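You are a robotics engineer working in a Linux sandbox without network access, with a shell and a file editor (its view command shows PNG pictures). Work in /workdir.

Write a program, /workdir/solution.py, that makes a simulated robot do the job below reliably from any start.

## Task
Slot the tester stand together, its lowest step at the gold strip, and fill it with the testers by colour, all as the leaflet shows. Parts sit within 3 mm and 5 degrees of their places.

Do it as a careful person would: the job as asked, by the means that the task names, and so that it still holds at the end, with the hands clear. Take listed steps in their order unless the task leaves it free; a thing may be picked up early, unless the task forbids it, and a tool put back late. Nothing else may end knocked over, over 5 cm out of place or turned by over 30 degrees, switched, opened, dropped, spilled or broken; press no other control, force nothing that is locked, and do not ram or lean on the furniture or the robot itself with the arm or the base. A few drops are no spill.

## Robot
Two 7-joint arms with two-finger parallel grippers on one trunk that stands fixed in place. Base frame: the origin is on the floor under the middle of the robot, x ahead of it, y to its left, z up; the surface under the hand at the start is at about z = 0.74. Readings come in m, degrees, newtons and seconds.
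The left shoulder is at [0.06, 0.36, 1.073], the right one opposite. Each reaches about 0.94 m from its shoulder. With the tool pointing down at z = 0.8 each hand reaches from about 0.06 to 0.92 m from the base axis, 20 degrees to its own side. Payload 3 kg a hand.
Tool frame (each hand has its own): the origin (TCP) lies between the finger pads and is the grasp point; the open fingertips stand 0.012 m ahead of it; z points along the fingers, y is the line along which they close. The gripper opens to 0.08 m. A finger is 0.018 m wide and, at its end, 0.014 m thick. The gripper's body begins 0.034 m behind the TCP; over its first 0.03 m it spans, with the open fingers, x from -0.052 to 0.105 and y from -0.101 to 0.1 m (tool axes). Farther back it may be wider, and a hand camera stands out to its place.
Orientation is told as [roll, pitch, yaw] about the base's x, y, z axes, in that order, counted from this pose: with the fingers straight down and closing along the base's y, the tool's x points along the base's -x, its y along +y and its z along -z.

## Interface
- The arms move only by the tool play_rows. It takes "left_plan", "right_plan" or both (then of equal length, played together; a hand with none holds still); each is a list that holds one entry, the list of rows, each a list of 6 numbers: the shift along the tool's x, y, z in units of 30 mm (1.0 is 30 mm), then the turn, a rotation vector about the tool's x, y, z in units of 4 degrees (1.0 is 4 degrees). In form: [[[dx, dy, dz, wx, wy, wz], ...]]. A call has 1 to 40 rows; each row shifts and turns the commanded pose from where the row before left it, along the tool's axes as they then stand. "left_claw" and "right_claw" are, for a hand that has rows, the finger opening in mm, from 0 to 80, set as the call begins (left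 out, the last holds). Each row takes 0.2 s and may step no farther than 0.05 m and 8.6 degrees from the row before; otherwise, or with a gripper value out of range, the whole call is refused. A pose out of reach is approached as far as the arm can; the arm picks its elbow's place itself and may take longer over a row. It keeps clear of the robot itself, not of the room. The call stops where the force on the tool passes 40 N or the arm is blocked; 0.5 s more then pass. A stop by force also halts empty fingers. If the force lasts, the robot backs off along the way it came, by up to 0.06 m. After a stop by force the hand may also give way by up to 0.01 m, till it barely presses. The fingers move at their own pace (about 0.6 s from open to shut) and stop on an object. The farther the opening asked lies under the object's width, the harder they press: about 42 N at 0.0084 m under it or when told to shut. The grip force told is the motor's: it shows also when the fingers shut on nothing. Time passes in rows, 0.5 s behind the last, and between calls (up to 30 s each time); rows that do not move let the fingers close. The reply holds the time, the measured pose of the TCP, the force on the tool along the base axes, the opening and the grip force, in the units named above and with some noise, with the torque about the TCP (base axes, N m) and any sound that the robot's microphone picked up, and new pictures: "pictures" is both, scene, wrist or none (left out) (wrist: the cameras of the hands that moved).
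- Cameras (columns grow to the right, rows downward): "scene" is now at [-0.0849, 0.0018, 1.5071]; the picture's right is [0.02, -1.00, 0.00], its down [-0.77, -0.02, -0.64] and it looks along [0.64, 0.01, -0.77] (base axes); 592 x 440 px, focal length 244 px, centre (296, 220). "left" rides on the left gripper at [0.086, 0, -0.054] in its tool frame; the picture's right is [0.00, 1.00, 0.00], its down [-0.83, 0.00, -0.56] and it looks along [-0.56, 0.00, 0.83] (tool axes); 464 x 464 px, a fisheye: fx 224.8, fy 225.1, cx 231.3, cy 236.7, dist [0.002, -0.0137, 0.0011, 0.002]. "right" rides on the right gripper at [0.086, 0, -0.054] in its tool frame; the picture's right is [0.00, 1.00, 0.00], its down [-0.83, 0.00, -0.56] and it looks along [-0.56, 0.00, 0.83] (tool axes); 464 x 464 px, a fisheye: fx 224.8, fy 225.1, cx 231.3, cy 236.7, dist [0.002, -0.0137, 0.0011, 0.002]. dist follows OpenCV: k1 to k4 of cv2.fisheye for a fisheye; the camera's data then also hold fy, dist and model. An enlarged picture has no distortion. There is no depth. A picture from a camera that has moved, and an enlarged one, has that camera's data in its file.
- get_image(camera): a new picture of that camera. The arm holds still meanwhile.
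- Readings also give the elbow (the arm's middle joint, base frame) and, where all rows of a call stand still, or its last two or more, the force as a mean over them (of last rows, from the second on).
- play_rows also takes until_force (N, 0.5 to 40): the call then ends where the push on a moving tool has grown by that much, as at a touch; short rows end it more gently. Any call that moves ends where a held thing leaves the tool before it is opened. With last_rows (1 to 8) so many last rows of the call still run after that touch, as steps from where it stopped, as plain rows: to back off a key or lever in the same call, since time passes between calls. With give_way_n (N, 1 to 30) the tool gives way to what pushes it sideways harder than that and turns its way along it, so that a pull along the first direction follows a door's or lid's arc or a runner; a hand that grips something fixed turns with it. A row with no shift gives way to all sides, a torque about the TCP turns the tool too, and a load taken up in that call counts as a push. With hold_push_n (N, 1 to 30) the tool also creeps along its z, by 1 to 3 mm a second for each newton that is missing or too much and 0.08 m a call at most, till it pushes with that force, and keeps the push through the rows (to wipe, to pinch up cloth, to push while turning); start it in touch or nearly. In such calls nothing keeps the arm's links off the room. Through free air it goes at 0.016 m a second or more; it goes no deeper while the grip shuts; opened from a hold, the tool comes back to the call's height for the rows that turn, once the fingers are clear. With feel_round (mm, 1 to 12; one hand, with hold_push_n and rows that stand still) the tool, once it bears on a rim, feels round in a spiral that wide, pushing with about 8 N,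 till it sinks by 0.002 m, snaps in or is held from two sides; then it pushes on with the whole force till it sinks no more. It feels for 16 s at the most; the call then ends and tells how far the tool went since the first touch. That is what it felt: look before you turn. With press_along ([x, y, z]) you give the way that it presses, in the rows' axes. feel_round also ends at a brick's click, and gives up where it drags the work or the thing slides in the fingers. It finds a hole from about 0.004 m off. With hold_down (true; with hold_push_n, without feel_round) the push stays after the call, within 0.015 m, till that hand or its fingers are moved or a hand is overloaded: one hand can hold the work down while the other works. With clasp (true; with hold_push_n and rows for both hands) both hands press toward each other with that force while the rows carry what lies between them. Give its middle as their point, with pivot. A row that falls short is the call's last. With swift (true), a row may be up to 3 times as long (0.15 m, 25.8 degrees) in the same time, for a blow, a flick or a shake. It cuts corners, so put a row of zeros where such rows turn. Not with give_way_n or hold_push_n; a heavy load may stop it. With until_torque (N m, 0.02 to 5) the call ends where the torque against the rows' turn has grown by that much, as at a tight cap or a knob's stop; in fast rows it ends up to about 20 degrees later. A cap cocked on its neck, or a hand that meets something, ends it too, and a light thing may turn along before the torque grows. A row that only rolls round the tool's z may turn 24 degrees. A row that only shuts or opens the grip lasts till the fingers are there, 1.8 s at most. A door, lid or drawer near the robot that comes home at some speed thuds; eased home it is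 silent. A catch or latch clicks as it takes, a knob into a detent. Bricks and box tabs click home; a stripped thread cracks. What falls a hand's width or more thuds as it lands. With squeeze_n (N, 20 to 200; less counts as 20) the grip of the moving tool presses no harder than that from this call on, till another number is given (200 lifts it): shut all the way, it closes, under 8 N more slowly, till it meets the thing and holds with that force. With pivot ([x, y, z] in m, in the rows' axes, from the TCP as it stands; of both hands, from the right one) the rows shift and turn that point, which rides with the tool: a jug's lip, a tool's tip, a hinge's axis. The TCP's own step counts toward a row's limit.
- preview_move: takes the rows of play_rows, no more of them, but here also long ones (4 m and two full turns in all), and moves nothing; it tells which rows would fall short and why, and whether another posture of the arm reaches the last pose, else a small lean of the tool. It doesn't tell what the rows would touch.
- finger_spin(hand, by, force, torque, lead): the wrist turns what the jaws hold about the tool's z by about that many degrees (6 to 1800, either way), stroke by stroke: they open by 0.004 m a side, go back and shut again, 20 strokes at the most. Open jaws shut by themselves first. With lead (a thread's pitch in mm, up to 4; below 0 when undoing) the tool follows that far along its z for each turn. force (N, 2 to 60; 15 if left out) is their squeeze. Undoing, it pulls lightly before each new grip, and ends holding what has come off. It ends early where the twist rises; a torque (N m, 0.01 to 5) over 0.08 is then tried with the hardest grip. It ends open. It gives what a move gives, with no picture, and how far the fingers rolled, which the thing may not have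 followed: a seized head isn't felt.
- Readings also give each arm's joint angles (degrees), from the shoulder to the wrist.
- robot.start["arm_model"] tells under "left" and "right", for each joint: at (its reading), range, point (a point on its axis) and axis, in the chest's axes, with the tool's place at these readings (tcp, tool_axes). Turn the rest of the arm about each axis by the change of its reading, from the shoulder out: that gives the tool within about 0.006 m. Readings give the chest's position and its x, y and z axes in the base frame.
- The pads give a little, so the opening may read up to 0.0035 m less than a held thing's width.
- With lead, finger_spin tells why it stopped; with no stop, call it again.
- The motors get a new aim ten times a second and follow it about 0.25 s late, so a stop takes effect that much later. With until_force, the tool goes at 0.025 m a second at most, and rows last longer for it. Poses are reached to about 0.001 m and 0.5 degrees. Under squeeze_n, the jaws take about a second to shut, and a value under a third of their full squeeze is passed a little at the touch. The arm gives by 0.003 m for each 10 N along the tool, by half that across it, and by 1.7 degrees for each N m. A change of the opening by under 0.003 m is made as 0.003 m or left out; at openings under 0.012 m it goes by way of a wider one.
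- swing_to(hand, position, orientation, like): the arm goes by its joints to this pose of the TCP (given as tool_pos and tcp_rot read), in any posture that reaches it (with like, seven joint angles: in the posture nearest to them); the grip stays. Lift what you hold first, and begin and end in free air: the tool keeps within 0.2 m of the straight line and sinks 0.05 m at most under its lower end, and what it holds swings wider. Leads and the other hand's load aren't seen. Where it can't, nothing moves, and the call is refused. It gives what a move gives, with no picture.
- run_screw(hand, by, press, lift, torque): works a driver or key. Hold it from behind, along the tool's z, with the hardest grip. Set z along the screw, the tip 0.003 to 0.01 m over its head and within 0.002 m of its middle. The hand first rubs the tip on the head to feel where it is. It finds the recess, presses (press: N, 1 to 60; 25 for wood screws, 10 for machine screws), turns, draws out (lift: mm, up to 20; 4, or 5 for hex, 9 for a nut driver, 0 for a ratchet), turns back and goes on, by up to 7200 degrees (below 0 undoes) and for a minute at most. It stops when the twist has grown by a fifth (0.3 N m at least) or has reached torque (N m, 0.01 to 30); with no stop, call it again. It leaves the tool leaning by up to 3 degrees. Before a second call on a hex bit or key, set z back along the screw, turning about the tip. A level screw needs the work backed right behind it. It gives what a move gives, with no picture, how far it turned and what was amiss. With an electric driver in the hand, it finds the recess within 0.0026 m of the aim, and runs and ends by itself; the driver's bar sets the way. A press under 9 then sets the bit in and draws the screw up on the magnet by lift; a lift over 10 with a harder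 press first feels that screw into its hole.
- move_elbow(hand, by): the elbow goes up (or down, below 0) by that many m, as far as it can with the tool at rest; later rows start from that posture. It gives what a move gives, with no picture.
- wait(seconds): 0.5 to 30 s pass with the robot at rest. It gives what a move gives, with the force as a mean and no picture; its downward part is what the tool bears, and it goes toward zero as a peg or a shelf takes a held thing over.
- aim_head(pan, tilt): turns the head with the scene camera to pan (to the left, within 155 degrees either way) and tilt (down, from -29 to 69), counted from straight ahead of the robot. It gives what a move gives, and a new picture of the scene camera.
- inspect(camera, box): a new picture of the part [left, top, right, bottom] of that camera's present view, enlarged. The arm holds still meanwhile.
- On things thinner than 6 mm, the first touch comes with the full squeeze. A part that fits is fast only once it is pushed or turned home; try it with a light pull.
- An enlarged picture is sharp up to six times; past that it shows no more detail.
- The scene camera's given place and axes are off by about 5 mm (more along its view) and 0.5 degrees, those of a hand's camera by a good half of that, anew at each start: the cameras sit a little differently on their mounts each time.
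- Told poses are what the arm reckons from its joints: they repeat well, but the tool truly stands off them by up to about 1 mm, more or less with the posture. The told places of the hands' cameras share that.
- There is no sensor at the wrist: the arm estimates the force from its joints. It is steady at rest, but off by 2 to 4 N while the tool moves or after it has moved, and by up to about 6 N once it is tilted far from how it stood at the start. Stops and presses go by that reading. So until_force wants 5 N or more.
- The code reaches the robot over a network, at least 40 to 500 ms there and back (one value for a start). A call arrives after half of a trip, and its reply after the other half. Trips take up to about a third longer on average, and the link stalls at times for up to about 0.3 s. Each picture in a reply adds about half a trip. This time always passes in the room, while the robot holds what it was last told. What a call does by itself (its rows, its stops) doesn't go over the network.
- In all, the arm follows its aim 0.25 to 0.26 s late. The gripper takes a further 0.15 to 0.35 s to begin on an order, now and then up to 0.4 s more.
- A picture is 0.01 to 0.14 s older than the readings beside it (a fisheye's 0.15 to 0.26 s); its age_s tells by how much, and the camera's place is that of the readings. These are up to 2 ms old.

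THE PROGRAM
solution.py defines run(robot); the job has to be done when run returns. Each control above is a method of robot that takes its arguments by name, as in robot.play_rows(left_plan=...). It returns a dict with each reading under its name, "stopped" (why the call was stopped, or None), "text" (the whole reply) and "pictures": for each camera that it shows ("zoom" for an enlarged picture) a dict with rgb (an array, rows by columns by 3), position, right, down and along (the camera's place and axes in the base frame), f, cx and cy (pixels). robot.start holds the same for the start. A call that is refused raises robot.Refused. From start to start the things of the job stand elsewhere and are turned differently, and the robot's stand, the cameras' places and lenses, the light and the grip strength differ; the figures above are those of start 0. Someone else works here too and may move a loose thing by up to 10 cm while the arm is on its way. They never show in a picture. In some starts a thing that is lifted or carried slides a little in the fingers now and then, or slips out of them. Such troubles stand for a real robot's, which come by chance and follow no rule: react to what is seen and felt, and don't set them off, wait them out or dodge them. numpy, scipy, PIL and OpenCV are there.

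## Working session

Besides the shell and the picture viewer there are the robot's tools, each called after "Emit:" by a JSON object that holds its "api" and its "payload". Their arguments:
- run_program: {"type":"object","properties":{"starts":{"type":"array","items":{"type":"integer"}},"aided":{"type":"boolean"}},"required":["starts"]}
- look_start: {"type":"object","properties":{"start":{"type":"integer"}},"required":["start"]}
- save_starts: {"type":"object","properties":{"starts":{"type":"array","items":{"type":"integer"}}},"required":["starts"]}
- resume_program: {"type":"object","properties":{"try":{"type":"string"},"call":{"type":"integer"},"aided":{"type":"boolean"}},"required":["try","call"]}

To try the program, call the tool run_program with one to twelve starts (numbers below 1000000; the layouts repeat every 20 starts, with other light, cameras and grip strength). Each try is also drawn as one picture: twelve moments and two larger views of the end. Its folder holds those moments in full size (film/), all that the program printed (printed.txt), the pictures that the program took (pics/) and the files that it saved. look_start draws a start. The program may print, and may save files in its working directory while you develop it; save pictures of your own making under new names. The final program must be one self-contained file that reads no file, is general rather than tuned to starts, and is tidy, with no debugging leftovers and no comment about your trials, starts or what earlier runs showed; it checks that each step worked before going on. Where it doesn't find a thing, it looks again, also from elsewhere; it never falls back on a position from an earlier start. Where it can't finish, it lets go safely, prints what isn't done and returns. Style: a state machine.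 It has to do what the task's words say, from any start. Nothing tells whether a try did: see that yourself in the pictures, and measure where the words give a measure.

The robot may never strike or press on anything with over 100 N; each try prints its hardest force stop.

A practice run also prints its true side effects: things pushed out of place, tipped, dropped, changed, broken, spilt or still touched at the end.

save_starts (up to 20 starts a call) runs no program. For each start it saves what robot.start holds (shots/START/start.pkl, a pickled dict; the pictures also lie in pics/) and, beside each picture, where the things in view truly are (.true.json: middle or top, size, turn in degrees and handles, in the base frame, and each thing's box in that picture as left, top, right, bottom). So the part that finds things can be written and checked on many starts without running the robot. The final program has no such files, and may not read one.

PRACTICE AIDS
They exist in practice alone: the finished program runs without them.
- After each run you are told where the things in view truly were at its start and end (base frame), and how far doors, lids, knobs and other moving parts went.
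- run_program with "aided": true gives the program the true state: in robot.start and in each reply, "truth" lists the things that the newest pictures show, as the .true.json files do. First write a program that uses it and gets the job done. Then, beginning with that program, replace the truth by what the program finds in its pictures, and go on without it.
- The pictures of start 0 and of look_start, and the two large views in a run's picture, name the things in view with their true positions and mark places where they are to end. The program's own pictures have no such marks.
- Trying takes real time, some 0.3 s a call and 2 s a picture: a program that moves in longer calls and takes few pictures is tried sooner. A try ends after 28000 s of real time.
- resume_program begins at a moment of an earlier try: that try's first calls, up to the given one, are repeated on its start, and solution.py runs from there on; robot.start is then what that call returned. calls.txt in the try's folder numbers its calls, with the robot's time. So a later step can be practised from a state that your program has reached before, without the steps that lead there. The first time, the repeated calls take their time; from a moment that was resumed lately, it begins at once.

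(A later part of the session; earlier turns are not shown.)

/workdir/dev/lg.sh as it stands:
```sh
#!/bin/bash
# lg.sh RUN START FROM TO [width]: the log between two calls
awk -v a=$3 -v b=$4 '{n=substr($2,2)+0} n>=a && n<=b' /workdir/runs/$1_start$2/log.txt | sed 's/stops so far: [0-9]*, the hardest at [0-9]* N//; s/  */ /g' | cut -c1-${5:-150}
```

```bash
cd /workdir; cat dev/log.py; dev/lg.sh 042 310 22 42 200; echo; dev/lg.sh 042 316 90 122 200
```

```text
# ===================== DEV LOGGING (not part of the final program) =====================
import time as _time, pickle as _pickle, traceback as _tb
_log=open('log.txt','w'); _J=[None]; _n=[0]; _fits=[]; _calls=[0]
np.set_printoptions(precision=1,suppress=True,linewidth=200)
def L(*a):
    t=_J[0].link.reply['time_s'] if _J[0] else 0
    print('%5.1f #%d'%(t,_calls[0]),*a,file=_log,flush=True)
def _six(p): return np.r_[p[:3,3],yaw_of(p)]
_NAMES={id(v):k for k,v in list(globals().items()) if isinstance(v,Shape)}
_fit_pose=fit_pose
def fit_pose(shape,views,pose,prior,blockers=(),pivot=np.eye(4),jumps=2):
    f=_fit_pose(shape,views,pose,prior,blockers,pivot,jumps)
    if hasattr(views[0],'tag'):
      L('      fit',_NAMES.get(id(shape),'group%d'%len(shape.solids)),'pr',prior[0],'d',change_of(inverse(pose@pivot)@f.pose@pivot),'q %.2f'%f.quality,f.count,'%.1f'%f.shown)
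      for v in views:
        if not hasattr(v,'ov'): v.ov=cv2.resize((v.rgb[...,::-1]*255).astype(np.uint8),None,fx=2,fy=2,interpolation=cv2.INTER_CUBIC)
        P,_=shape.edges(apply(inverse(f.pose),v.eye)); P=apply(f.pose,P); ok=np.ones(len(P),bool)
        for s in list(blockers)+v.hand: ok&=~s.hides(v.eye,P+unit(v.eye-P),-0.2)
        for u in (v.pixels(P[ok])+0.5)*2-0.5:
            if 0<=u[0]<v.ov.shape[1]-1 and 0<=u[1]<v.ov.shape[0]-1: v.ov[int(u[1]+.5),int(u[0]+.5)]=(0,255,0) if f.quality>0.5 else (0,0,255)
        _dirty[v.tag]=v
    return f
_dirty={}
def _flush():
    for k,v in _dirty.items(): cv2.imwrite('ov_%03d.jpg'%k,v.ov,[1,88])
    _dirty.clear()
_look=Arm.look
def look(self,*a,**k):
    v=_look(self,*a,**k); v.tag=_calls[0]; L('   LOOK',self.side,v.tag); _snap(v); return v
Arm.look=look
def _snap(v):
    J=_J[0]; W=J.world
    st={'things':[(t.name,None if t.local is None else t.pose,getattr(t.parent,'name',getattr(t.parent,'side',None))) for t in W.things],
        'corr':{a.side:a.camera_correction for a in J.arms},'scene':J.scene_correction,'tools':{a.side:(a.pose,a.gap,a.joints) for a in J.arms},
        'truth':J.link.reply.get('truth')}
    _pickle.dump(st,open('st_%03d.pkl'%_calls[0],'wb'))
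_call=Link.call
def call(self,control,**a):
    _flush(); _calls[0]+=1
    try: r=_call(self,control,**a)
    except Exception as e: L('   REFUSED',control,e); raise
    side=a.get('hand') or ('left' if 'left_plan' in a else 'right')
    if control not in('aim_head','wait'):
        opt={k:v for k,v in a.items() if k in('until_force','hold_push_n','feel_round','left_claw','right_claw')}
        extra=[l for l in r['text'].split('\n') if not l.startswith(('time_s','left_','right_','chest','head pan','stopped in')) and l.strip() and 'joints allow' not in l]
        L('   ',control[:5],side[0],len(a.get(side+'_plan',[[]])[0]),opt or '',np.array(r[side+'_tool_pos'])*1000,np.array(r[side+'_tcp_rot']),'F',np.array(r[side+'_contact_force']),'gap %.1f'%(r[side+'_finger_gap']*1000),('STOP '+r['stopped'].split('; the commanded')[0].split('): ')[-1][:90]) if r['stopped'] else '',' | '.join(extra)[:200])
    return r
Link.call=call
_close=Link.close_up
def close_up(self,camera,*a):
    _calls[0]+=1; v=_close(self,camera,*a)
    if len(a)>2: v.tag=_calls[0]; L('   SIDE',camera,v.tag,'f %.0f'%v.focal[0])
    return v
Link.close_up=close_up
_find=World.find
def find(self,thing,views,near=None,**k):
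    r=_find(self,thing,views,near,**k)
    if thing.looks is not None: L('   find',thing.name,r,_six(thing.pose) if r else '','LYING' if r and thing.is_lying else '','near' if near is not None else '')
    return r
World.find=find
_fb=World.find_dropped
def find_dropped(self,b,*a):
    r=_fb(self,b,*a); L('   DROPPED',b.name,r,change_of(b.pose) if r else ''); return r
World.find_dropped=find_dropped
_slide=Job.slide_in
def slide_in(self,plan,goal):
    home=goal@inverse(plan.thing.local); _miss[0]=-1
    r=_slide(self,plan,goal); L('   SLIDE',plan.thing.name,plan.arm.side[0],r<=HOME_WITHIN,'end-home',plan.arm.pose[:3,3]-home[:3,3],'miss %.1f'%_miss[0],'fails',plan.thing.failures); return r
_miss=[0]; _tmiss=Thing.height_over
def miss(self,a,b): _miss[0]=_tmiss(self,a,b); return _miss[0]
Thing.height_over=miss
_seated=World.measure_seated
def measure_seated(self,thing,views,seat):
    r=_seated(self,thing,views,seat); L('   SEATED',thing.name,'q %.2f'%r.quality,'h %.1f'%_tmiss(thing,r.pose,seat)); return r
World.measure_seated=measure_seated
_hold=World.measure_hold
def measure_hold(self,thing,view,*a):
    g=thing.grasped; r=_hold(self,thing,view,*a)
    if thing.local is not None and thing.grasped is not g: L('   SLID',thing.name,change_of(thing.grasped@inverse(g)))
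    if not r: L('   HOLD False',thing.name)
    return r
World.measure_hold=measure_hold
Job.slide_in=slide_in
def _pname(p): return getattr(p,'name',getattr(p,'side',None))
def _save(J):
    st={'things':{t.name:(t.local,_pname(t.parent),t.failures) for t in J.world.things},'corr':[a.camera_correction for a in J.arms],
        'aim':[a.aim for a in J.arms],'scene':J.scene_correction,'table':J.world.table,'workplace':J.workplace,'calls':_calls[0],
        'lost':{t.name:(t.lost_at,next((i for i,g in enumerate(t.grips) if g is t.grip),None)) for t in J.world.things},
        'start':{k:J.link.robot.start[k] for k in('arm_model','chest position','chest axes')}}
    _pickle.dump(st,open('job_%03d.pkl'%_calls[0],'wb'))
def _restore(robot,st):
    robot.start.update(st['start']); robot.start['pictures']=robot.aim_head(pan=0,tilt=50)['pictures']; st['table']=st['table'].reshape(-1,2); J=Job(robot); P={_pname(x):x for x in J.world.things+J.arms}; P[None]=None
    for n,(l,p,f) in st['things'].items(): P[n].local,P[n].parent,P[n].grasped,P[n].grip=l,P[p],l,(P[n].grips or [None])[0]
    for n,(l,g) in st.get('lost',{}).items(): P[n].lost_at,P[n].grip=l,None if g is None else P[n].grips[g]
    for a,c,m in zip(J.arms,st['corr'],st['aim']): a.camera_correction,a.aim=c,m
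    J.scene_correction,J.world.table,J.workplace=st['scene'],st['table'],st['workplace']; _calls[0]=st['calls']
    J.survey=J.choose; J.surveyed=True
    return J
def _wrap(name):
    f=getattr(Job,name)
    def g(self,*a,**k):
        p=self.plan; t=_time.process_time()
        L('STATE',name,*((p.thing.name,p.arm.side,'turn',p.turn,'grip',[i for i,x in enumerate(p.thing.grips) if x is p.grip],'seating',p.seating) if p and name in('take','put') else [getattr(x,'name','') for x in a[:1]]))
        if name=='choose': _save(self)
        r=f(self,*a,**k); _flush()
        if name=='survey': L('workplace',None if self.workplace is None else _six(self.workplace))
        return r
    setattr(Job,name,g)
_fc=fit_camera
def fit_camera(*a):
    c,f=_fc(*a); L('   camera',change_of(c),_six(f.pose),'q %.2f'%f.quality); return c,f
for _s in ('recover','set_aside','look_for','report','survey','choose','take','put','check','hand_over','finish','failed','search','draw_plinth','review','relocate','lost','lay_down'):
    if hasattr(Job,_s): _wrap(_s)
def run(robot):
    _J[0]=_restore(robot,_pickle.loads(RESUME)) if 'RESUME' in globals() else Job(robot)
    if 'dev_setup' in globals(): dev_setup(_J[0])
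    try: _J[0].run()
    except BaseException: L(_tb.format_exc()); raise
    finally: _flush()
 55.9 #22 swing r 0 [ 610.6 -432.7 1056.5] [ 3.2 -7.2 106.9] F [-0.7 1.4 -0.5] gap 80.1 
 57.8 #23 swing r 0 [ 359.7 -600.3 1130.2] [ 0.1 -27.9 72. ] F [ 0.9 0.8 -1.8] gap 80.1 
 63.3 #24 swing l 0 [659.2 95.9 886. ] [-0.2 34.9 90.7] F [ 0.7 -0.5 -1.8] gap 80.1 
 64.4 #25 play_ l 3 {'left_claw': 80.0} [659.2 96.1 886.1] [-0.2 34.9 90.7] F [ 0.8 -0.8 -1.7] gap 80.1 
 64.4 #25 LOOK left 25
 64.4 #25 fit group1 pr 5.0 d [-0.3 -0.7 -0. 0. 0. 0.2] q 1.00 538 1.0
 64.4 #25 fit POT pr 5.0 d [-0.2 -1.5 -0. -0. -0. 0. ] q 0.68 114 1.0
 66.2 #26 play_ l 5 [658.6 96.1 788.1] [-0.1 35. 91.1] F [ 0. 0.4 -1.2] gap 80.1 
 67.4 #27 play_ l 1 {'until_force': 8} [659.6 95.8 776.3] [ 0. 35. 91.] F [-1. 1.3 5.1] gap 80.1 
 68.6 #28 play_ l 3 [659.6 95.8 776.2] [ 0. 35.1 91. ] F [-3.7 1.6 12.4] gap 80.1 
 69.7 #29 play_ l 3 [654.5 96.1 776.3] [ 0. 35.1 91.2] F [ 6.4 -0.1 11.2] gap 79.0 
 70.9 #30 play_ l 3 [654.3 96.1 776.2] [ 0. 35.2 91.2] F [ 2.7 0.3 15.6] gap 79.0 
 72.1 #31 play_ l 3 [646.7 96.2 776.3] [ 0. 35.2 91.6] F [ 5. -0.8 14.3] gap 79.0 
 73.2 #32 play_ l 3 [639. 96.4 776.6] [-0.2 35.3 91.6] F [ 5.2 0. 17. ] gap 78.8 
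 74.4 #33 play_ l 3 [631.6 95.8 776.6] [-0.3 35.2 91.6] F [ 5.8 0. 17.2] gap 78.8 
 75.6 #34 play_ l 3 [625.4 96.1 776.5] [-0.2 35.2 91.7] F [13.4 -2.6 14.3] gap 77.7 
 76.7 #35 play_ l 3 [617.6 96.3 776.5] [-0.1 35.2 91.8] F [15.1 -4.4 12.5] gap 77.7 
 78.0 #36 play_ l 3 [611.2 96.3 776.8] [-0.2 35.3 91.8] F [-0.9 0. -0.2] gap 79.8 STOP the force on the tool passed its limit at 40 N (the readings are from after the stop) 
 78.0 #36 STATE recover
 79.5 #37 STATE choose
 79.5 #37 STATE draw_plinth
 80.4 #38 play_ l 1 [611. 96.8 798.9] [-0.3 35.2 91.7] F [ 0.8 -0.4 -0.9] gap 80.1 
 81.5 #39 swing l 0 [658.9 96.3 886. ] [-0.2 35.1 90.9] F [-0.4 -0.6 -0.5] gap 80.1 
 82.7 #40 play_ l 3 {'left_claw': 80.0} [658.9 96.3 886. ] [-0.1 35. 90.9] F [-0.4 0.3 -0.6] gap 80.1 
 82.7 #40 LOOK left 40
 82.7 #40 fit group1 pr 5.0 d [3.2 2.3 0. 0. 0. 1.2] q 0.24 533 1.0
 82.7 #40 fit group1 pr 16 d [ 2.3 44. 0. 0. 0. 1.2] q 0.99 532 1.0
 82.7 #40 fit POT pr 5.0 d [ 0.4 0.1 0. -0. -0. -0. ] q 0.70 114 1.0
 82.7 #40 STATE choose
 82.7 #40 STATE draw_plinth
 86.2 #41 swing l 0 [613.3 97. 886.6] [-0.2 35.1 92. ] F [ 0.4 0.4 -1.1] gap 80.1 
 87.4 #42 play_ l 3 {'left_claw': 80.0} [613.3 96.9 886.5] [-0.1 35. 91.9] F [ 0.3 0.6 -0.9] gap 80.1 
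 87.4 #42 LOOK left 42
 87.4 #42 fit group1 pr 5.0 d [ 0.2 -0.3 0. 0. 0. -0. ] q 1.00 537 1.0
 87.4 #42 fit POT pr 5.0 d [ 0.4 0.2 -0. -0. -0. 0. ] q 0.72 116 1.0

223.2 #90 play_ r 1 {'right_claw': 26.5} [ 471.4 -475.6 810. ] [ 0.4 -19.7 89.9] F [0.2 1.6 2.3] gap 26.5 
224.7 #91 play_ r 3 [ 471.1 -475.5 864.9] [ 0.4 -19.7 89.9] F [ 0.4 0. -0.8] gap 26.5 
224.7 #91 STATE choose
224.7 #91 STATE draw_plinth
226.1 #92 play_ r 2 [ 471.2 -476. 925.3] [ 0.3 -19.6 89.9] F [ 0.2 2.1 -1.6] gap 26.5 
229.0 #93 swing r 0 [659.2 10. 886.5] [ -0.2 35.2 -179.5] F [2.1 0. 1.4] gap 26.5 
231.5 #94 play_ r 3 {'right_claw': 80.0} [659.3 9.5 886.4] [ -0.3 35.1 -179.6] F [1.4 0.9 1.3] gap 80.1 
231.5 #94 LOOK right 94
231.5 #94 fit group1 pr 5.0 d [ 1.3 2.1 -0. -0. -0. -0.1] q 0.98 538 1.0
231.5 #94 fit group1 pr 5.0 d [-0.1 -0.9 0. 0. -0. -0.1] q 0.97 329 0.8
233.7 #95 play_ r 5 [658.7 8.5 787.7] [ -0.3 35.1 -179.6] F [1. 1.3 1.7] gap 80.1 
235.3 #96 play_ r 1 {'until_force': 8} [659.1 8. 776.4] [ -0.1 35.3 -179.6] F [1.9 0.6 7.6] gap 80.1 
236.8 #97 play_ r 3 [659.1 8.2 776.3] [ 0. 35.2 -179.7] F [ 1.3 -0.6 12.9] gap 79.8 
238.2 #98 play_ r 3 [657. 8.2 777.1] [ -0.1 35.5 -179.7] F [15.8 2.5 13.1] gap 79.8 
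239.7 #99 play_ r 3 [650.9 7.6 778.4] [ -0.2 35.8 -180. ] F [17. 0.5 16.8] gap 79.8 
241.1 #100 play_ r 3 [643.2 7.6 779.9] [ -0.4 35.8 179.7] F [18.6 -0.2 16.7] gap 79.8 
242.6 #101 play_ r 3 [634.1 7.7 779.5] [ -0.6 35.9 179.4] F [17.7 2.4 16.1] gap 79.8 
244.1 #102 play_ r 3 [629.3 8.3 779.7] [ -0.6 35.5 179.4] F [0.7 1.6 0.6] gap 80.1 STOP the force on the tool passed its limit at 40 N (the readings are from after the stop) 
244.1 #102 STATE recover
245.9 #103 STATE choose
245.9 #103 STATE draw_plinth
247.4 #104 play_ r 2 [629. 7.8 824.8] [ -0.5 35.4 179.4] F [1.7 2. 0.6] gap 80.1 
248.9 #105 swing r 0 [658.2 53.9 886.3] [ -0.1 34.8 -179.8] F [0.7 0.2 0.1] gap 80.1 
250.3 #106 play_ r 3 {'right_claw': 80.0} [658. 54.2 886.3] [ 0. 34.9 -179.6] F [-0.1 0.5 1. ] gap 80.1 
250.3 #106 LOOK right 106
250.3 #106 fit group1 pr 5.0 d [-1.9 1. 0. 0. -0. -0.8] q 0.49 534 1.0
250.3 #106 fit group1 pr 16 d [29.5 0.5 0. 0. -0. -0.9] q 0.99 505 0.9
250.3 #106 fit group1 pr 5.0 d [ 0.1 0. 0. 0. -0. -0. ] q 0.97 265 0.7
250.3 #106 STATE choose
250.3 #106 STATE draw_plinth
254.4 #107 swing r 0 [628.7 9.3 886.5] [ 0. 35.2 179.5] F [1.9 1.9 0.9] gap 80.1 
255.8 #108 play_ r 3 {'right_claw': 80.0} [628.7 9.5 886.4] [ 0.1 35. 179.5] F [1.8 1.8 0.8] gap 80.1 
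255.8 #108 LOOK right 108
255.8 #108 fit group1 pr 5.0 d [-0.1 -0.3 -0. -0. -0. 0. ] q 0.98 539 1.0
255.8 #108 fit group1 pr 5.0 d [-0.1 -0.1 0. 0. -0. 0. ] q 0.97 365 0.9
258.1 #109 play_ r 5 [628.7 9.3 788.4] [ 0.1 35. 179.6] F [2.5 1.3 0.1] gap 80.1 
259.9 #110 play_ r 1 {'until_force': 8} [629.7 8.6 776.8] [ 0.1 35.1 179.5] F [0.9 0.6 1.5] gap 80.1 STOP the force on the tool changed by as much as was asked 
261.4 #111 play_ r 3 [629.5 8.7 776.6] [ 0. 35.3 179.4] F [ 2.6 -0.2 8.8] gap 80.1 
262.8 #112 play_ r 3 [629.5 8.7 776.6] [ 0. 35.4 179.4] F [ 1.6 -1.4 13.1] gap 80.1 
264.2 #113 play_ r 3 [627.1 8.5 777.3] [ -0.1 35.7 179.3] F [16.2 2.2 13.8] gap 79.8 
265.7 #114 play_ r 3 [620.6 8.6 778.4] [ -0.2 35.9 179. ] F [16.5 0.3 17.4] gap 79.8 
267.2 #115 play_ r 3 [613.9 8.4 779.6] [ -0.4 36. 178.7] F [21. 0.1 20.1] gap 79.8 
268.8 #116 play_ r 3 [606.6 8.8 779. ] [ -0.3 35.9 178.5] F [2.2 1.8 2.3] gap 80.1 STOP the force on the tool passed its limit at 40 N (the readings are from after the stop) 
268.8 #116 STATE recover
270.6 #117 STATE choose
270.6 #117 STATE draw_plinth
271.9 #118 play_ r 1 [607.2 8.6 799.8] [ -0.3 35.8 178.6] F [ 0.8 2.8 -0.9] gap 80.1 
273.5 #119 swing r 0 [628.4 9.1 885.8] [ 0. 35. 179.4] F [ 1.6 4. -0.7] gap 80.1 
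274.9 #120 play_ r 3 {'right_claw': 80.0} [628.4 9.1 885.9] [ 0. 35. 179.4] F [ 0.7 2.5 -0.2] gap 80.1 
274.9 #120 LOOK right 120
274.9 #120 fit group1 pr 5.0 d [-0.9 1. -0. -0. -0. -0.9] q 0.44 540 1.0
274.9 #120 fit group1 pr 16 d [20.9 0.8 -0. -0. -0. -0.9] q 0.98 522 1.0
274.9 #120 fit group1 pr 5.0 d [-0.1 0.1 0. 0. -0. -0. ] q 0.97 368 0.9
274.9 #120 STATE choose
274.9 #120 STATE draw_plinth
280.0 #121 swing r 0 [ 607.8 -487.1 1022.2] [ 3.7 14.1 111.3] F [2.1 0.6 1.5] gap 80.1 
282.4 #122 swing r 0 [ 359.9 -599.9 1129.9] [ -0.1 -28. 72.1] F [ 2.9 1.3 -1.5] gap 80.1 
```

```bash
cd /workdir; dev/lg.sh 042 311 185 250 200; cat src/25_finding.py
```

```text
325.4 #185 play_ r 2 [661.3 17.1 995.4] [ 0. -20.4 88.6] F [-0.6 1. -1. ] gap 5.9 
327.8 #186 play_ r 1 {'until_force': 9} [661.8 17. 953.6] [ 0. -20.4 88.6] F [-0.3 0.1 3.1] gap 5.9 
328.9 #187 play_ r 2 [661.8 16.9 953.6] [ 0. -20.4 88.6] F [-0.5 0. 3.5] gap 5.9 
328.9 #187 LOOK right 187
330.1 #189 SIDE scene 189 f 1180
330.1 #189 fit group21 pr 3 d [-0.5 -1.2 0.8 0. -0.1 0. ] q 0.86 1680 1.0
330.1 #189 fit SIGN pr 1.2 d [ 0.7 0.9 -1.4 0.1 0.7 -0.1] q 0.87 278 1.1
330.1 #189 fit SIGN pr 0 d [-0. 0.7 0. 0. -0. 0. ] q 0.92 62 1.0
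330.1 #189 SLIDE header sign r True end-home [0.3 0.2 0.4] miss 0.9 fails 0
332.4 #190 play_ r 1 {'right_claw': 14.0} [661.9 16.9 953.6] [ 0. -20.4 88.6] F [ 0.2 -0.1 -0.4] gap 13.8 
332.4 #190 STATE check
334.1 #191 play_ r 5 [ 661.4 17.2 1006.2] [ 0. -20.4 88.6] F [-0.8 0.3 0.3] gap 13.8 
334.1 #191 LOOK right 191
334.1 #191 fit group22 pr 5.0 d [ 0.1 -0. -0. -0. -0. 0.1] q 0.80 1444 1.0
335.5 #193 SIDE scene 193 f 1180
335.5 #193 fit group22 pr 3 d [-0.6 -1.3 1. 0. -0.1 -0.1] q 0.86 1902 1.0
335.5 #193 fit SIGN pr 1.5 d [-0.1 -0.3 0.3 -0.1 0.2 -0. ] q 0.88 383 1.5
335.5 #193 SEATED header sign q 0.88 h 0.6
335.5 #193 STATE choose
335.5 #193 STATE take pink spray left turn 240 grip [1] seating True
339.3 #194 swing r 0 [ 616.4 -402.2 1090.1] [ 1.8 -20.4 80.2] F [-0.3 -0.7 0.2] gap 13.8 
341.3 #195 swing r 0 [ 360.5 -599.2 1129.7] [ -0.1 -28. 72. ] F [-1.1 0. 0.9] gap 13.8 
343.0 #196 swing l 0 [339.8 451. 860.2] [ 0.1 -27.7 -120.1] F [ 1.2 -0.8 1.9] gap 34.7 
344.2 #197 play_ l 3 {'left_claw': 31.5} [340.3 451.3 859.7] [ 0. -27.7 -120. ] F [ 0.4 -0.8 2.3] gap 31.7 
344.2 #197 LOOK left 197
344.2 #197 fit SPRAY pr 5.0 d [ 3.4 0.3 0. 0. 0. -0. ] q 0.85 162 1.0
344.2 #197 fit SPRAY pr 5.0 d [ 2.2 -1.4 -0. 0. 0. 0. ] q 0.83 125 0.8
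344.2 #197 fit DROPPER pr 5.0 d [ 2.3 2.6 -0. -0. 0. 0. ] q 0.59 186 1.0
344.2 #197 fit POT pr 5.0 d [ 3. 1. -0. 0. -0. 0.] q 0.86 66 0.6
345.6 #198 play_ l 2 [344. 451.3 845.4] [ 0. -27.9 -120.1] F [ 0.3 -0.3 3.4] gap 31.7 
347.7 #199 play_ l 1 {'until_force': 10} [343.6 451.3 809.8] [ 0. -27.9 -120. ] F [ 0.7 -0.2 1.9] gap 31.7 
348.7 #200 play_ l 1 {'left_claw': 0.0} [343.6 451.8 810.8] [ -0.1 -27.9 -120. ] F [ 1.5 -0.9 4.6] gap 18.2 STOP the force on the tool passed its limit at 40 N (the readings are from after the stop) 
350.0 #201 play_ l 3 [343.5 451.6 835.2] [ 0. -27.9 -120. ] F [ 1.4 -1.7 -0.5] gap 20.5 
350.0 #201 STATE put pink spray left turn 240 grip [1] seating True
351.6 #202 play_ l 4 [ 344. 451.8 1000.2] [ 0. -27.7 -120. ] F [0.1 0.6 1.7] gap 20.5 
357.1 #203 swing l 0 [ 619.7 146.4 1000.3] [ 0. -27.9 -1.2] F [-1.1 1. 1.8] gap 20.5 
358.1 #204 play_ l 2 [ 619.7 146.6 1000.3] [ 0. -27.9 -1.3] F [-1.2 1. 1.8] gap 20.5 
358.1 #204 LOOK left 204
358.1 #204 fit group22 pr 5.0 d [-1. 0.3 0. -0. -0. -0.1] q 0.76 1183 0.7
358.1 #204 fit SPRAY pr 1.2 d [ 0.5 0. -0.7 -0.1 0.1 0. ] q 0.20 148 1.0
358.1 #204 fit SPRAY pr 5 d [ 2.8 -0. 3.7 0.1 -1. -0.1] q 0.20 156 1.0
358.1 #204 fit SPRAY pr 5 d [-3.1 -0. -6.6 0.1 -0.8 -0.1] q 0.21 156 1.0
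358.1 #204 fit SPRAY pr 10 d [-1.9 0.2 -4.9 -0.3 10.1 0.2] q 0.30 142 1.0
358.1 #204 HOLD False pink spray
358.1 #204 STATE failed pink spray
358.1 #204 STATE choose
358.1 #204 STATE put pink spray left turn 0 grip [1] seating True
359.7 #205 play_ l 2 [ 619.3 146.3 1074.8] [ 0. -27.8 -1.3] F [0.6 0. 1.2] gap 20.5 
360.6 #206 swing l 0 [ 620.6 147.4 1075.2] [ 0. -27.9 -1.3] F [-0.9 1.6 0.8] gap 20.5 
361.6 #207 play_ l 2 [ 620.6 147.4 1075. ] [ 0. -27.9 -1.3] F [-1.1 1.7 0.9] gap 20.5 
361.6 #207 LOOK left 207
361.6 #207 fit group22 pr 5.0 d [-0.1 -0.1 -0. -0. 0. 0. ] q 0.80 1200 0.7
361.6 #207 fit SPRAY pr 1.2 d [ 1.4 0.2 -0.3 0.1 0.1 -0.1] q 0.11 148 1.0
361.6 #207 fit SPRAY pr 5 d [ 2.9 0.3 -0.7 -0. 0.8 0. ] q 0.19 148 1.0
361.6 #207 fit SPRAY pr 5 d [-3.9 -1.3 4.9 -0. -0.7 0. ] q 0.12 153 1.0
361.6 #207 fit SPRAY pr 10 d [ -5.5 0.3 -20.4 -0.2 -3.1 0.1] q 0.15 116 0.8
361.6 #207 HOLD False pink spray
361.6 #207 STATE failed pink spray
361.6 #207 STATE choose
361.6 #207 STATE put pink spray left turn 0 grip [1] seating True
363.0 #208 swing l 0 [ 620.6 147.4 1075.1] [ 0. -27.9 -1.3] F [-1. 1.6 0.9] gap 20.5 
364.0 #209 play_ l 2 [ 620.6 147.4 1075.1] [ 0. -27.9 -1.3] F [-1. 1.7 1. ] gap 20.5 
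364.0 #209 LOOK left 209
364.0 #209 fit group22 pr 5.0 d [ 0. -0. -0. -0. 0. -0.] q 0.79 1200 0.7
364.0 #209 fit SPRAY pr 1.2 d [ 0.4 0.3 -0.6 -0.3 -0. 0.2] q 0.11 148 1.0
364.0 #209 fit SPRAY pr 5 d [ 2.9 0.3 -0.7 -0. 0.8 0. ] q 0.18 148 1.0
364.0 #209 fit SPRAY pr 5 d [-3. -1.2 5.9 0. -1. -0. ] q 0.13 155 1.0
364.0 #209 fit SPRAY pr 10 d [ -5.7 0.3 -20.5 -0.2 -2.7 0.1] q 0.13 117 0.8
364.0 #209 HOLD False pink spray
364.0 #209 STATE failed pink spray
364.0 #209 STATE choose
364.0 #209 STATE put pink spray left turn 0 grip [1] seating True
365.4 #210 swing l 0 [ 620.6 147.4 1075.1] [ 0. -27.9 -1.3] F [-1. 1.7 0.8] gap 20.5 
366.4 #211 play_ l 2 [ 620.6 147.4 1075.1] [ 0. -27.9 -1.3] F [-1.1 1.6 0.9] gap 20.5 
366.4 #211 LOOK left 211
366.4 #211 fit group22 pr 5.0 d [-0. 0. -0. -0. 0. -0.] q 0.79 1200 0.7
366.4 #211 fit SPRAY pr 1.2 d [ 0.3 0.3 -0.8 -0.3 -0.1 0.2] q 0.11 148 1.0
366.4 #211 fit SPRAY pr 5 d [ 2.9 0.3 -0.6 -0. 0.8 0. ] q 0.18 148 1.0
366.4 #211 fit SPRAY pr 5 d [-2.6 -1.2 6.1 0. -0.9 -0. ] q 0.14 155 1.0
366.4 #211 fit SPRAY pr 10 d [ -5.7 0.3 -20.7 -0.2 -2.4 0.1] q 0.13 115 0.8
366.4 #211 HOLD False pink spray
366.4 #211 STATE failed pink spray
366.4 #211 STATE choose
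366.4 #211 STATE put pink spray left turn 0 grip [1] seating True
367.8 #212 swing l 0 [ 620.6 146.5 1075.3] [ -0.6 -28. -1. ] F [-0.3 0. 2.2] gap 20.5 
368.9 #213 play_ l 2 [ 620.6 146.5 1075.3] [ -0.6 -27.9 -1. ] F [-0.3 0.1 2.3] gap 20.5 
368.9 #213 LOOK left 213
368.9 #213 fit group22 pr 5.0 d [ 0.2 0. -0. -0. 0. 0. ] q 0.80 1201 0.7
368.9 #213 fit SPRAY pr 1.2 d [ 0.9 0.1 -0.2 0.1 0. -0. ] q 0.09 148 1.0
368.9 #213 fit SPRAY pr 5 d [ 1.7 -0.3 0.5 1. -0.8 -0.5] q 0.17 156 1.0
368.9 #213 fit SPRAY pr 5 d [ 2.6 0.4 0.7 -0.5 -0.5 0.3] q 0.07 158 1.0
368.9 #213 fit SPRAY pr 10 d [ -1.8 0.1 -12. 0.4 -13.1 -0.2] q 0.22 146 0.9
368.9 #213 HOLD False pink spray
368.9 #213 STATE failed pink spray
368.9 #213 STATE choose
368.9 #213 STATE lay_down
373.4 #214 swing l 0 [ 419.2 180.1 1074.9] [ 0.7 -14.9 -90.4] F [ 1.1 -1. 0.7] gap 20.5 
376.1 #215 swing l 0 [ 644.1 297.2 1075.2] [ 0.5 -15. -90.3] F [ 0.9 -0.6 0.6] gap 20.5 
377.1 #216 play_ l 2 [ 644.1 297.3 1075.3] [ 0.5 -15. -90.3] F [ 1. -0.5 0.6] gap 20.5 
377.1 #216 LOOK left 216
377.1 #216 fit SPRAY pr 1.2 d [-0.4 0.9 -0.9 -0.6 -0.1 0.3] q 0.34 145 1.0
377.1 #216 fit SPRAY pr 5 d [-7.6 -0.3 -3.6 0.5 -3.4 -0.3] q 0.38 145 1.0
377.1 #216 fit SPRAY pr 5 d [ 3.6 0.9 0.6 -0.4 -1.4 0.2] q 0.35 158 1.0
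377.1 #216 fit SPRAY pr 10 d [ -2.2 0.7 -21.9 0.5 -21.4 -0.1] q 0.40 114 0.7
380.0 #217 play_ l 10 [643.5 299.9 824.3] [ -0.8 -27.7 -89.7] F [-0.1 -0.7 2.7] gap 20.5 
381.4 #218 play_ l 1 {'until_force': 9} [643.6 300.2 806.2] [ -0.8 -27.6 -89.7] F [0.5 0.2 2.3] gap 20.5 
382.7 #219 play_ l 1 {'left_claw': 26.5} [643.6 300.2 806.1] [ -0.8 -27.6 -89.7] F [0.4 0.3 2.1] gap 26.5 
384.6 #220 play_ l 3 [644.1 300.1 860.7] [ -0.8 -27.6 -89.7] F [ 0.6 0.1 -0.2] gap 26.5 
384.6 #220 STATE choose
384.6 #220 STATE take pink spray left turn 345 grip [1] seating True
385.9 #221 play_ l 1 [644.4 300.6 899.7] [ -0.8 -27.6 -89.7] F [1.2 0.4 0.7] gap 26.5 
387.1 #222 swing l 0 [645.1 299.8 875. ] [ -0.1 -28. -105. ] F [ 1.9 -1.1 3.2] gap 26.5 
388.4 #223 play_ l 3 {'left_claw': 31.5} [645.3 300.1 860. ] [ -0.1 -28. -104.9] F [-0.1 -0.3 1.2] gap 31.5 
388.4 #223 LOOK left 223
388.4 #223 fit SPRAY pr 5.0 d [ 1.1 2.9 0. -0. 0. -0. ] q 0.06 162 1.0
388.4 #223 find pink spray False near
388.4 #223 STATE failed pink spray
388.4 #223 STATE choose
388.4 #223 STATE search
390.0 #224 play_ l 4 [ 645.7 300. 1009.7] [ -0.1 -27.9 -104.8] F [-0.8 -1. 1.4] gap 31.5 
391.6 #225 play_ r 1 [ 359.5 -600. 1130. ] [ 0. -27.9 72. ] F [-0.4 -1.4 0.9] gap 13.8 
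391.6 #225 STATE look_for 
393.9 #226 swing l 0 [ 360. 600.6 1130.1] [ -0.1 -28.2 -72.1] F [ 2.4 -2. 1. ] gap 31.5 
395.1 #229 find pink spray True [340. 450.9 740. 0. ] 
395.1 #229 STATE choose
395.1 #229 STATE take pink spray right turn 90 grip [1] seating True
399.7 #230 swing r 0 [ 701.9 -202.8 1086.1] [ -0.1 -16.9 80.4] F [-0.7 -0.4 0.3] gap 13.8 
399.7 #231 REFUSED swing_to it found no way there; nothing moved
406.1 #232 play_ r 20 [341.3 450.5 950.8] [ 0.1 -27.9 89.9] F [-1.5 0. 0.7] gap 13.8 
408.4 #233 play_ r 5 {'right_claw': 31.5} [338.8 451.9 859.9] [ 0.1 -28.2 89.9] F [-1. -1.4 -0.1] gap 31.9 
408.4 #233 LOOK right 233
408.4 #233 fit SPRAY pr 5.0 d [ 2.4 -1.1 -0. 0. 0. 0. ] q 0.75 162 1.0
408.4 #233 fit SPRAY pr 5.0 d [0. 0. 0. 0. 0. 0.] q 0.00 0 0.0
408.4 #233 fit DROPPER pr 5.0 d [-1.7 -1. -0. -0. -0. 0. ] q 0.64 182 1.0
408.4 #233 fit POT pr 5.0 d [0. 0. 0. 0. 0. 0.] q 0.00 0 0.0
409.9 #234 play_ r 2 [342.3 450.1 845.2] [ 0.1 -28.2 89.9] F [-0.5 -0.2 0.9] gap 31.9 
411.9 #235 play_ r 1 {'until_force': 10} [342.6 449.3 809.6] [ 0.1 -28.2 89.9] F [-0.9 -0.4 0.6] gap 31.9 
413.2 #236 play_ r 1 {'right_claw': 0.0} [342.7 449.3 809.5] [ 0.1 -28.2 89.9] F [-0.5 -0.4 0.9] gap 18.2 
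414.4 #237 play_ r 3 [342.4 449.3 834.8] [ 0.1 -28.1 89.9] F [-1.7 -0.1 0.2] gap 18.2 
414.4 #237 STATE put pink spray right turn 90 grip [1] seating True
416.0 #238 play_ r 4 [342.4 449.6 975.1] [ 0.2 -28.1 89.9] F [-0.4 0.4 -0.4] gap 18.2 
418.8 #239 swing r 0 [620.2 146.3 972.3] [ 0. -28.1 -1.2] F [-1. -0.7 -0.9] gap 18.2 
419.9 #240 play_ r 2 [620.1 146.7 971.9] [ 0. -28.1 -1.1] F [-1. -0.7 -0.8] gap 18.2 
419.9 #240 LOOK right 240
419.9 #240 fit group22 pr 5.0 d [-0.4 -0.5 0. 0. -0. 0.1] q 0.84 1074 0.7
419.9 #240 fit SPRAY pr 1.2 d [ 0.4 0.7 -0.1 0.5 0.1 -0.3] q 0.69 132 0.9
419.9 #240 fit SPRAY pr 5 d [-2.5 0.7 -5.3 0.5 0.2 -0.3] q 0.69 132 0.9
419.9 #240 fit SPRAY pr 5 d [-0.2 0.6 -8.2 0.3 0.1 -0.2] q 0.37 142 0.9
419.9 #240 fit SPRAY pr 10 d [-2.5 0.7 -5.3 0.5 0.2 -0.3] q 0.69 132 0.9
419.9 #240 fit group1 pr 1.2 d [-0.2 0.1 0. -0. -0. -0.1] q 0.88 388 1.0
421.4 #241 play_ r 2 [620. 147.1 966.2] [ 0.5 -28.1 -1.4] F [-0.9 -2.8 0.3] gap 18.2 
422.9 #242 play_ r 1 {'until_force': 9} [620. 147.1 946.1] [ 0.5 -28.1 -1.4] F [-1.8 -2.3 0.8] gap 18.2 
423.9 #243 play_ r 2 [620.1 147.1 946.1] [ 0.5 -28.1 -1.4] F [-1.8 -2.3 0.6] gap 18.2 
423.9 #243 LOOK right 243
423.9 #243 fit group22 pr 5.0 d [-0. 0.2 0. 0. -0. 0. ] q 0.83 1015 0.6
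423.9 #243 fit SPRAY pr 1.2 d [ 0.6 0.5 -0.1 0.3 -0. -0.2] q 0.70 132 0.9
423.9 #243 fit SPRAY pr 5 d [-2. 0.6 -5.5 0.3 -0.3 -0.2] q 0.70 132 0.9
423.9 #243 fit SPRAY pr 5 d [-0.5 0.7 -7.2 0.3 2.9 -0.2] q 0.49 141 0.9
423.9 #243 fit SPRAY pr 10 d [-0.8 0.7 -6. 0.4 -1.7 -0.2] q 0.70 135 0.9
423.9 #243 fit group1 pr 1.2 d [-0.2 0.1 0. -0. -0. -0. ] q 0.83 351 0.9
425.5 #244 play_ r 2 [620. 147.2 938.4] [ 0.5 -28.1 -1.4] F [-1.8 -1.6 0.6] gap 18.2 
426.8 #245 play_ r 1 {'until_force': 9} [620. 147. 923.9] [ 0.6 -28.3 -1.4] F [-1. -1.6 4.5] gap 18.2 
426.8 #245 SLIDE pink spray r True end-home [ 0.1 -0.1 0.2] miss 0.2 fails 7
428.0 #246 play_ r 1 {'right_claw': 26.5} [620.2 146.9 921.8] [ 0.6 -28.3 -1.5] F [-2.1 -1.6 1.4] gap 26.3 
428.0 #246 STATE check
429.8 #247 play_ r 5 [619.6 147.3 976.7] [ 0.6 -28.3 -1.4] F [-1.5 -0.5 0.5] gap 26.3 
429.8 #247 LOOK right 247
429.8 #247 fit group22 pr 5.0 d [ 0.2 -0.2 0. 0. -0. 0. ] q 0.83 1045 0.7
429.8 #247 fit SPRAY pr 1.5 d [-0.2 -0. 0.1 -0.3 0.5 -0. ] q 0.88 130 0.8
429.8 #247 SEATED pink spray q 0.88 h 0.1
429.8 #247 STATE choose
429.8 #247 STATE take purple spray right turn 195 grip [1] seating True
431.7 #248 play_ r 2 [ 619.5 147.2 1024.5] [ 0.6 -28.2 -1.4] F [-0.6 -1.8 1.2] gap 26.3 
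438.3 #249 swing r 0 [ 376.3 -276.2 974.7] [ 0.1 -28.2 -165.1] F [ 0.5 2. -2.8] gap 26.3 
439.9 #250 play_ r 5 {'right_claw': 31.5} [ 376.2 -276.3 859.8] [ 0.1 -28.2 -165.1] F [ 1.4 0.9 -2.4] gap 31.2 
439.9 #250 LOOK right 250
439.9 #250 fit SPRAY pr 5.0 d [ 0.3 2.4 0. 0. -0. 0. ] q 0.85 158 1.0
439.9 #250 fit DROPPER pr 5.0 d [-0.1 3.1 -0. 0. 0. 0. ] q 0.85 178 1.0
439.9 #250 fit POT pr 5.0 d [0.1 1.7 0. 0. 0. 0. ] q 0.62 114 1.0
439.9 #250 fit POT pr 5.0 d [0. 0. 0. 0. 0. 0.] q 0.00 0 0.0

# ---------------------------------------------------------------------------------------------------
# Finding things, by colour first
# ---------------------------------------------------------------------------------------------------

CELL = 4.0


@dataclass
class Looks:
    """How a thing shows on the table: patches of (materials, weight, points) that count for or against it."""
    shape: Shape
    rest: np.ndarray  # the shape's pose over its spot on the table
    yaws: range
    patches: list
    least_quality: float = 0.0  # of the edges' fit

    def __post_init__(self):
        self.patches = [(names.split(), weight, np.array(points, float)) for names, weight, points in self.patches]

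    def matches(self, view, area, count):
        """The spots within the area, a convex outline, where the patches suit a picture best."""
        rim = int(max(np.hypot(*points[:, :2].T).max() for _, _, points in self.patches) / CELL) + 2
        xs, ys = (np.arange(low - rim * CELL, high + rim * CELL, CELL) for low, high in zip(area.min(0), area.max(0)))
        rows, columns = len(xs) - 2 * rim, len(ys) - 2 * rim
        scores = np.zeros((len(self.yaws), rows, columns), np.float32)
        for materials, weight, points in self.patches:
            for z in np.unique(points[:, 2]):
                pixels = view.pixels(grid(xs, ys, [TABLE_Z + z])).reshape(len(xs), len(ys), 2)
                layer = sample(view.share(materials), pixels) * np.float32(weight / len(points))
                for score, yaw in zip(scores, self.yaws):
                    for i, j in (apply(turn(z=yaw), points[points[:, 2] == z])[:, :2] / CELL).round().astype(int) + rim:
                        score += layer[i:i + rows, j:j + columns]
        inside = cv2.fillConvexPoly(np.zeros_like(scores[0]), ((area - area.min(0))[:, ::-1] / CELL).astype(np.int32), 1)
        best, best_yaw = scores.max(0) * inside, scores.argmax(0)
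        for _ in range(count):
            i, j = np.unravel_index(best.argmax(), best.shape)
            if best[i, j] > 0.2:
                yield shift(xs[i + rim], ys[j + rim], TABLE_Z) @ turn(z=self.yaws[best_yaw[i, j]])
            cv2.circle(best, (int(j), int(i)), int(30 / CELL), -1, -1)

    def score(self, views, spot, blockers):
        """How well the patches suit all the pictures, leaving out what is hidden."""
        total = 0.0
        for materials, weight, points in self.patches:
            points = apply(spot, points)
            shares = np.concatenate([sample(view.share(materials), view.pixels(points)[None])[0][view.shows(points, blockers)]
                                     for view in views])
            total += weight * shares.sum() / max(len(shares), 0.5 * len(points))
        return total

    def find(self, views, blockers, area):
        """All likely places, the best first, as (merit, pose); none of them overlaps a blocker."""
        count = 10 if isinstance(self.shape, Turned) else 3
        spots, found = [spot for view in views for spot in self.matches(view, area, count)], []
        scored = sorted(((self.score(views, spot, blockers), spot) for spot in spots), key=lambda item: -item[0])
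        for score, spot in scored:
            known = any(distance(spot @ self.rest, pose) < 20 for _, pose in found)
            if score > 0.25 and not known and not self.shape.overlaps(spot @ self.rest, blockers):
                fit = fit_pose(self.shape, views, spot @ self.rest, (5, 5, 0, 0, 0, 2.5 * (len(self.yaws) > 1)), blockers,
                               pivot=inverse(self.rest))
                if fit.quality > self.least_quality:
                    found.append((score * fit.quality * min(1, 0.4 + fit.shown), fit.pose))
        return sorted(found, key=lambda item: -item[0])


def border(x, y, z):
    points = slab(-x, x, -y, y, z)
    return points[(np.abs(points[:, :2]) > (x - 1, y - 1)).any(1)]


def rings(radius, heights, count=6):
    return [(*point, z) for z in heights for point in circle(radius, count)]


def shelf_looks(shape, level=0):
    """A shelf that lies so high over the table."""
    rails = np.r_[slab(-120, 120, -22, -22, 12, 16), slab(-120, 120, 22, 22, 12, 16), slab(-100, 100, 0, 0, 12)]
    patches = [("wood yellow", weight, points + (0, 0, level)) for weight, points in ((1, rails), (-0.7, border(134, 36, 12)))]
    return Looks(shape, shift(z=level), range(-90, 90, 4), patches)


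def tester_looks(shape, materials):
    if shape is POT:
        inside, around = rings(13, (20, 40)) + rings(5, (40,)), rings(34, (20, 40), 10)
    else:
        inside, around = rings(7, (8, 48)) + rings(2, (76, 83)), rings(27, (8, 48, 83), 8)
    return Looks(shape, np.eye(4), range(1), [(materials, 1.2, inside), (materials, -1, around)], 0.44)


def lying_looks(shape, materials):
    """A tester on its side, its top toward +x. A label may hide the colour of its lower half."""
    radius, half = shape.radius, shape.height / 2
    if shape is POT:
        top, body = grid([10, 14, 18], [-10, 0, 10], [radius]), grid([-16, -8], [-10, 0, 10], [radius])
    else:
        top, body = grid([31, 35, 39], [-2, 2], [radius]), grid([-39, 3], [-7, 0, 7], [radius])
    around = np.r_[grid([-half, 0, half], [-radius - 14, radius + 14], [radius]), grid([-half - 14, half + 14], [0], [radius])]
    patches = [(materials, 0.6, top), (materials + " white" * (shape is POT), 0.6, body), (materials, -1, around)]
    return Looks(shape, shift(-half, 0, radius) @ turn(y=90), range(0, 360, 8), patches, 0.48)


def board_looks(shape, materials):
    """A board that has fallen on the table or on the rack: on its lower edge, or flat on either face."""
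    rim = shape.samples[np.abs(shape.samples[:, 3, 1]) > 0.9][::7]
    outline, outward = rim[:, 0] * (1, 0, 1), rim[:, 2]
    top = outline[outward[:, 2] > 0.9]
    upright = [(1.2, top), (-0.35, top + (0, 10, 0)), (-0.35, top - (0, 10, 0))]
    flat = [(1, outline - 6 * outward), (-0.8, outline + 8 * outward)]
    for level in (0, 20):
        for roll, patches, step in ((0, upright, 2), (90, flat, 4), (-90, flat, 4)):
            rest = shift(z=level - apply(turn(x=roll), shape.skin)[:, 2].min()) @ turn(x=roll)
            yield Looks(shape, rest, range(0, 360, step),
                        [(materials, weight, apply(rest, points).round(1)) for weight, points in patches])


def loaded_rack():
    shape = Shape().add(RACK, np.eye(4))
    for part, slot in RACK_SLOTS:
        shape.add(part, slot)
    return shape


PLINTH_LOOKS = Looks(PLINTH, shift(z=26), range(-180, 180, 5), [
    ("walnut brown", 0.7, slab(-125, 125, -85, 102, 26, 30)), ("walnut brown", -0.6, border(150, 127, 26)),
    ("yellow wood orange", 0.4, slab(-80, 80, -105, -105, 26))])
RACK_LOOKS = Looks(loaded_rack(), shift(z=20), range(-180, 180, 5), [
    ("sign black", 0.6, grid(range(-115, 116, 23), [-75], [35, 60, 108])),
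    ("rack wood walnut", 0.5, slab(-125, 125, -50, 85, 20, 30)), ("table shade", -0.5, border(127, 87, 20)),
    ("sign black", -0.6, grid([-140, 140], [-75], [35, 60, 108]))])
LEAFLET_LOOKS = Looks(LEAFLET, np.eye(4), range(-30, 31, 5), [
    ("white grey", 0.6, apply(LEAFLET_FACE, np.r_[grid([0], range(-200, 201, 25), [8]), grid([0], [-205, 205], [30, 60, 90])])),
    ("white grey", -0.6, slab(-14, -14, -200, 200, 0)), ("table shade", 0.2, grid([-10, 10, 30], [-235, 235], [0])),
    ("table shade", -1, apply(LEAFLET_FACE, grid([0], range(-200, 201, 40), [30, 90]))),
    ("walnut brown wood rack sign", 0.5, apply(LEAFLET_FACE, grid([0], range(-180, -39, 20), [45, 60, 75])))])


def shelf_kind(views, pose):
    """The shelf whose pockets suit the pictures best."""
    def quality(pockets, radius):
        rims = Shape()
        for x in pockets:
            rims.rim(circle(radius, 32, (x, 0)), 12)
        return fit_pose(rims, views, pose, (1, 1, 0, 0, 0, 0), jumps=0).quality

    return POT_SHELF if quality(POT_POCKETS, 21) > quality(BOTTLE_POCKETS, 14.85) else BOTTLE_SHELF


def table_outline(view):
    """The convex outline of the table's top; seen at two levels, so that its side faces are left out."""
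    xs, ys = np.arange(100, 1100, CELL), np.arange(-850, 850, CELL)
    levels = [grid(xs, ys, [z]).reshape(len(xs), len(ys), 3) for z in (TABLE_Z, TABLE_Z - 30)]
    outlines = []
    for points in levels:
        blue = sample(view.share(["table", "shade"]), view.pixels(points)) > 0.6
        wide = cv2.morphologyEx(blue.astype(np.uint8), cv2.MORPH_OPEN, np.ones((9, 9), np.uint8))
        outlines.append(cv2.convexHull(points[wide > 0][:, :2].astype(np.float32)))
    return overlap(*outlines)


def overlap(outline, other):
    """The outline of what two convex outlines have in common."""
    corners = cv2.intersectConvexConvex(np.float32(outline), np.float32(other))[1]
    return np.float32(outline) if corners is None else corners[:, 0]
```

```bash
cd /workdir; grep -l "passed its limit" runs/0[3-4]*/log.txt | wc -l; grep -H "passed its limit" runs/0[2-4]*/log.txt | sed 's/  */ /g; s/STOP the force on the tool passed its limit at//; s/(the readings.*)//' | cut -c6-170 | tail -40; ls runs/042_start311 | grep -v -E "^(ov|st|job)_"; cat runs/042_start311/printed.txt; sed -n 195,203p runs/042_start311/calls.txt | cut -c1-250
```

```text
5
022_start129/log.txt:125.5 #60 play_ r 3 [690.1 113.2 777.8] [ -0.1 35.8 -179.9] F [1.6 0.5 0.7] gap 80.0  40 N  stops so far: 1, the hardest at 40 N
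024_start133/log.txt:503.3 #281 play_ r 1 {'right_claw': 0.0} [490.9 -87.2 809.9] [ 0. -20. 75.] F [1. 0.2 1. ] gap 18.6  40 N  stops so far: 1, the hardest at 40 N
030_start158/log.txt:131.9 #82 play_ r 3 [ 556.7 -263.2 831.6] [-0.3 0. 4.3] F [-0.3 2.5 3.9] gap 24.0  40 N  stops so far: 1, the hardest at 40 N
030_start158/log.txt:136.1 #85 play_ r 3 [ 557.8 -264.2 832.9] [-0.3 10. 4.4] F [-1.1 0.5 3.1] gap 24.0  40 N  stops so far: 2, the hardest at 40 N
030_start158/log.txt:140.0 #88 play_ r 3 [ 557.1 -264.6 831.7] [-0.5 0.1 4.8] F [-1. 1. 5.9] gap 24.0  40 N  stops so far: 3, the hardest at 40 N
030_start158/log.txt:148.7 #92 play_ r 2 {'until_force': 10} [ 660.3 -255.3 824.4] [ 2.5 0.7 -176.1] F [0.1 2.1 2.7] gap 24.0  44 N  stops so far: 4, the hardest at 
030_start158/log.txt:153.7 #96 play_ r 3 [ 657.1 -255.6 829.5] [ 0.1 9.9 -175.5] F [0.6 0.4 3.2] gap 24.0  40 N  stops so far: 5, the hardest at 44 N
030_start158/log.txt:157.7 #99 play_ r 3 [ 656.7 -255.1 826.6] [ 0. 0.2 -175.6] F [-1.4 1.4 3.6] gap 24.0  40 N  stops so far: 6, the hardest at 44 N
030_start158/log.txt:182.9 #107 swing r 0 [ 574.5 -307.4 877.7] [ -1.2 9.3 -12.1] F [0.2 5.2 3.6] gap 27.5  46 N ; the commanded pose is now the measured one
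030_start158/log.txt:184.4 #108 swing r 0 [ 574.4 -301.5 875.8] [ -1.9 -0.3 -13. ] F [1.7 1.8 0.9] gap 28.8  46 N ; the commanded pose is now the measured one
030_start158/log.txt:199.4 #115 play_ l 2 {'until_force': 10} [ 569.6 -302.2 830.9] [ -5.2 -12.3 -12.4] F [0.1 3.8 6. ] gap 23.8  45 N  stops so far: 9, the hardest 
030_start166/log.txt: 78.8 #28 play_ l 1 {'until_force': 8} [780.4 -47.6 781.1] [ 0. 34.9 -176.3] F [ 1.6 -1.5 0.1] gap 80.1  40 N  stops so far: 1, the hardest at 4
042_start310/log.txt: 78.0 #36 play_ l 3 [611.2 96.3 776.8] [-0.2 35.3 91.8] F [-0.9 0. -0.2] gap 79.8  40 N  stops so far: 1, the hardest at 40 N
042_start311/log.txt:348.7 #200 play_ l 1 {'left_claw': 0.0} [343.6 451.8 810.8] [ -0.1 -27.9 -120. ] F [ 1.5 -0.9 4.6] gap 18.2  40 N  stops so far: 1, the hardest 
042_start316/log.txt:244.1 #102 play_ r 3 [629.3 8.3 779.7] [ -0.6 35.5 179.4] F [0.7 1.6 0.6] gap 80.1  40 N  stops so far: 1, the hardest at 40 N
042_start316/log.txt:268.8 #116 play_ r 3 [606.6 8.8 779. ] [ -0.3 35.9 178.5] F [2.2 1.8 2.3] gap 80.1  40 N  stops so far: 2, the hardest at 40 N
calls.txt
film
film.png
log.txt
pics
printed.txt
solution.py
The stand is built and filled.
195 343.0 s swing_to
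196 344.2 s play_rows
197 345.6 s play_rows
198 347.7 s play_rows
199 348.7 s play_rows
200 350.0 s play_rows
201 351.6 s play_rows
202 357.1 s swing_to
203 358.1 s play_rows
```

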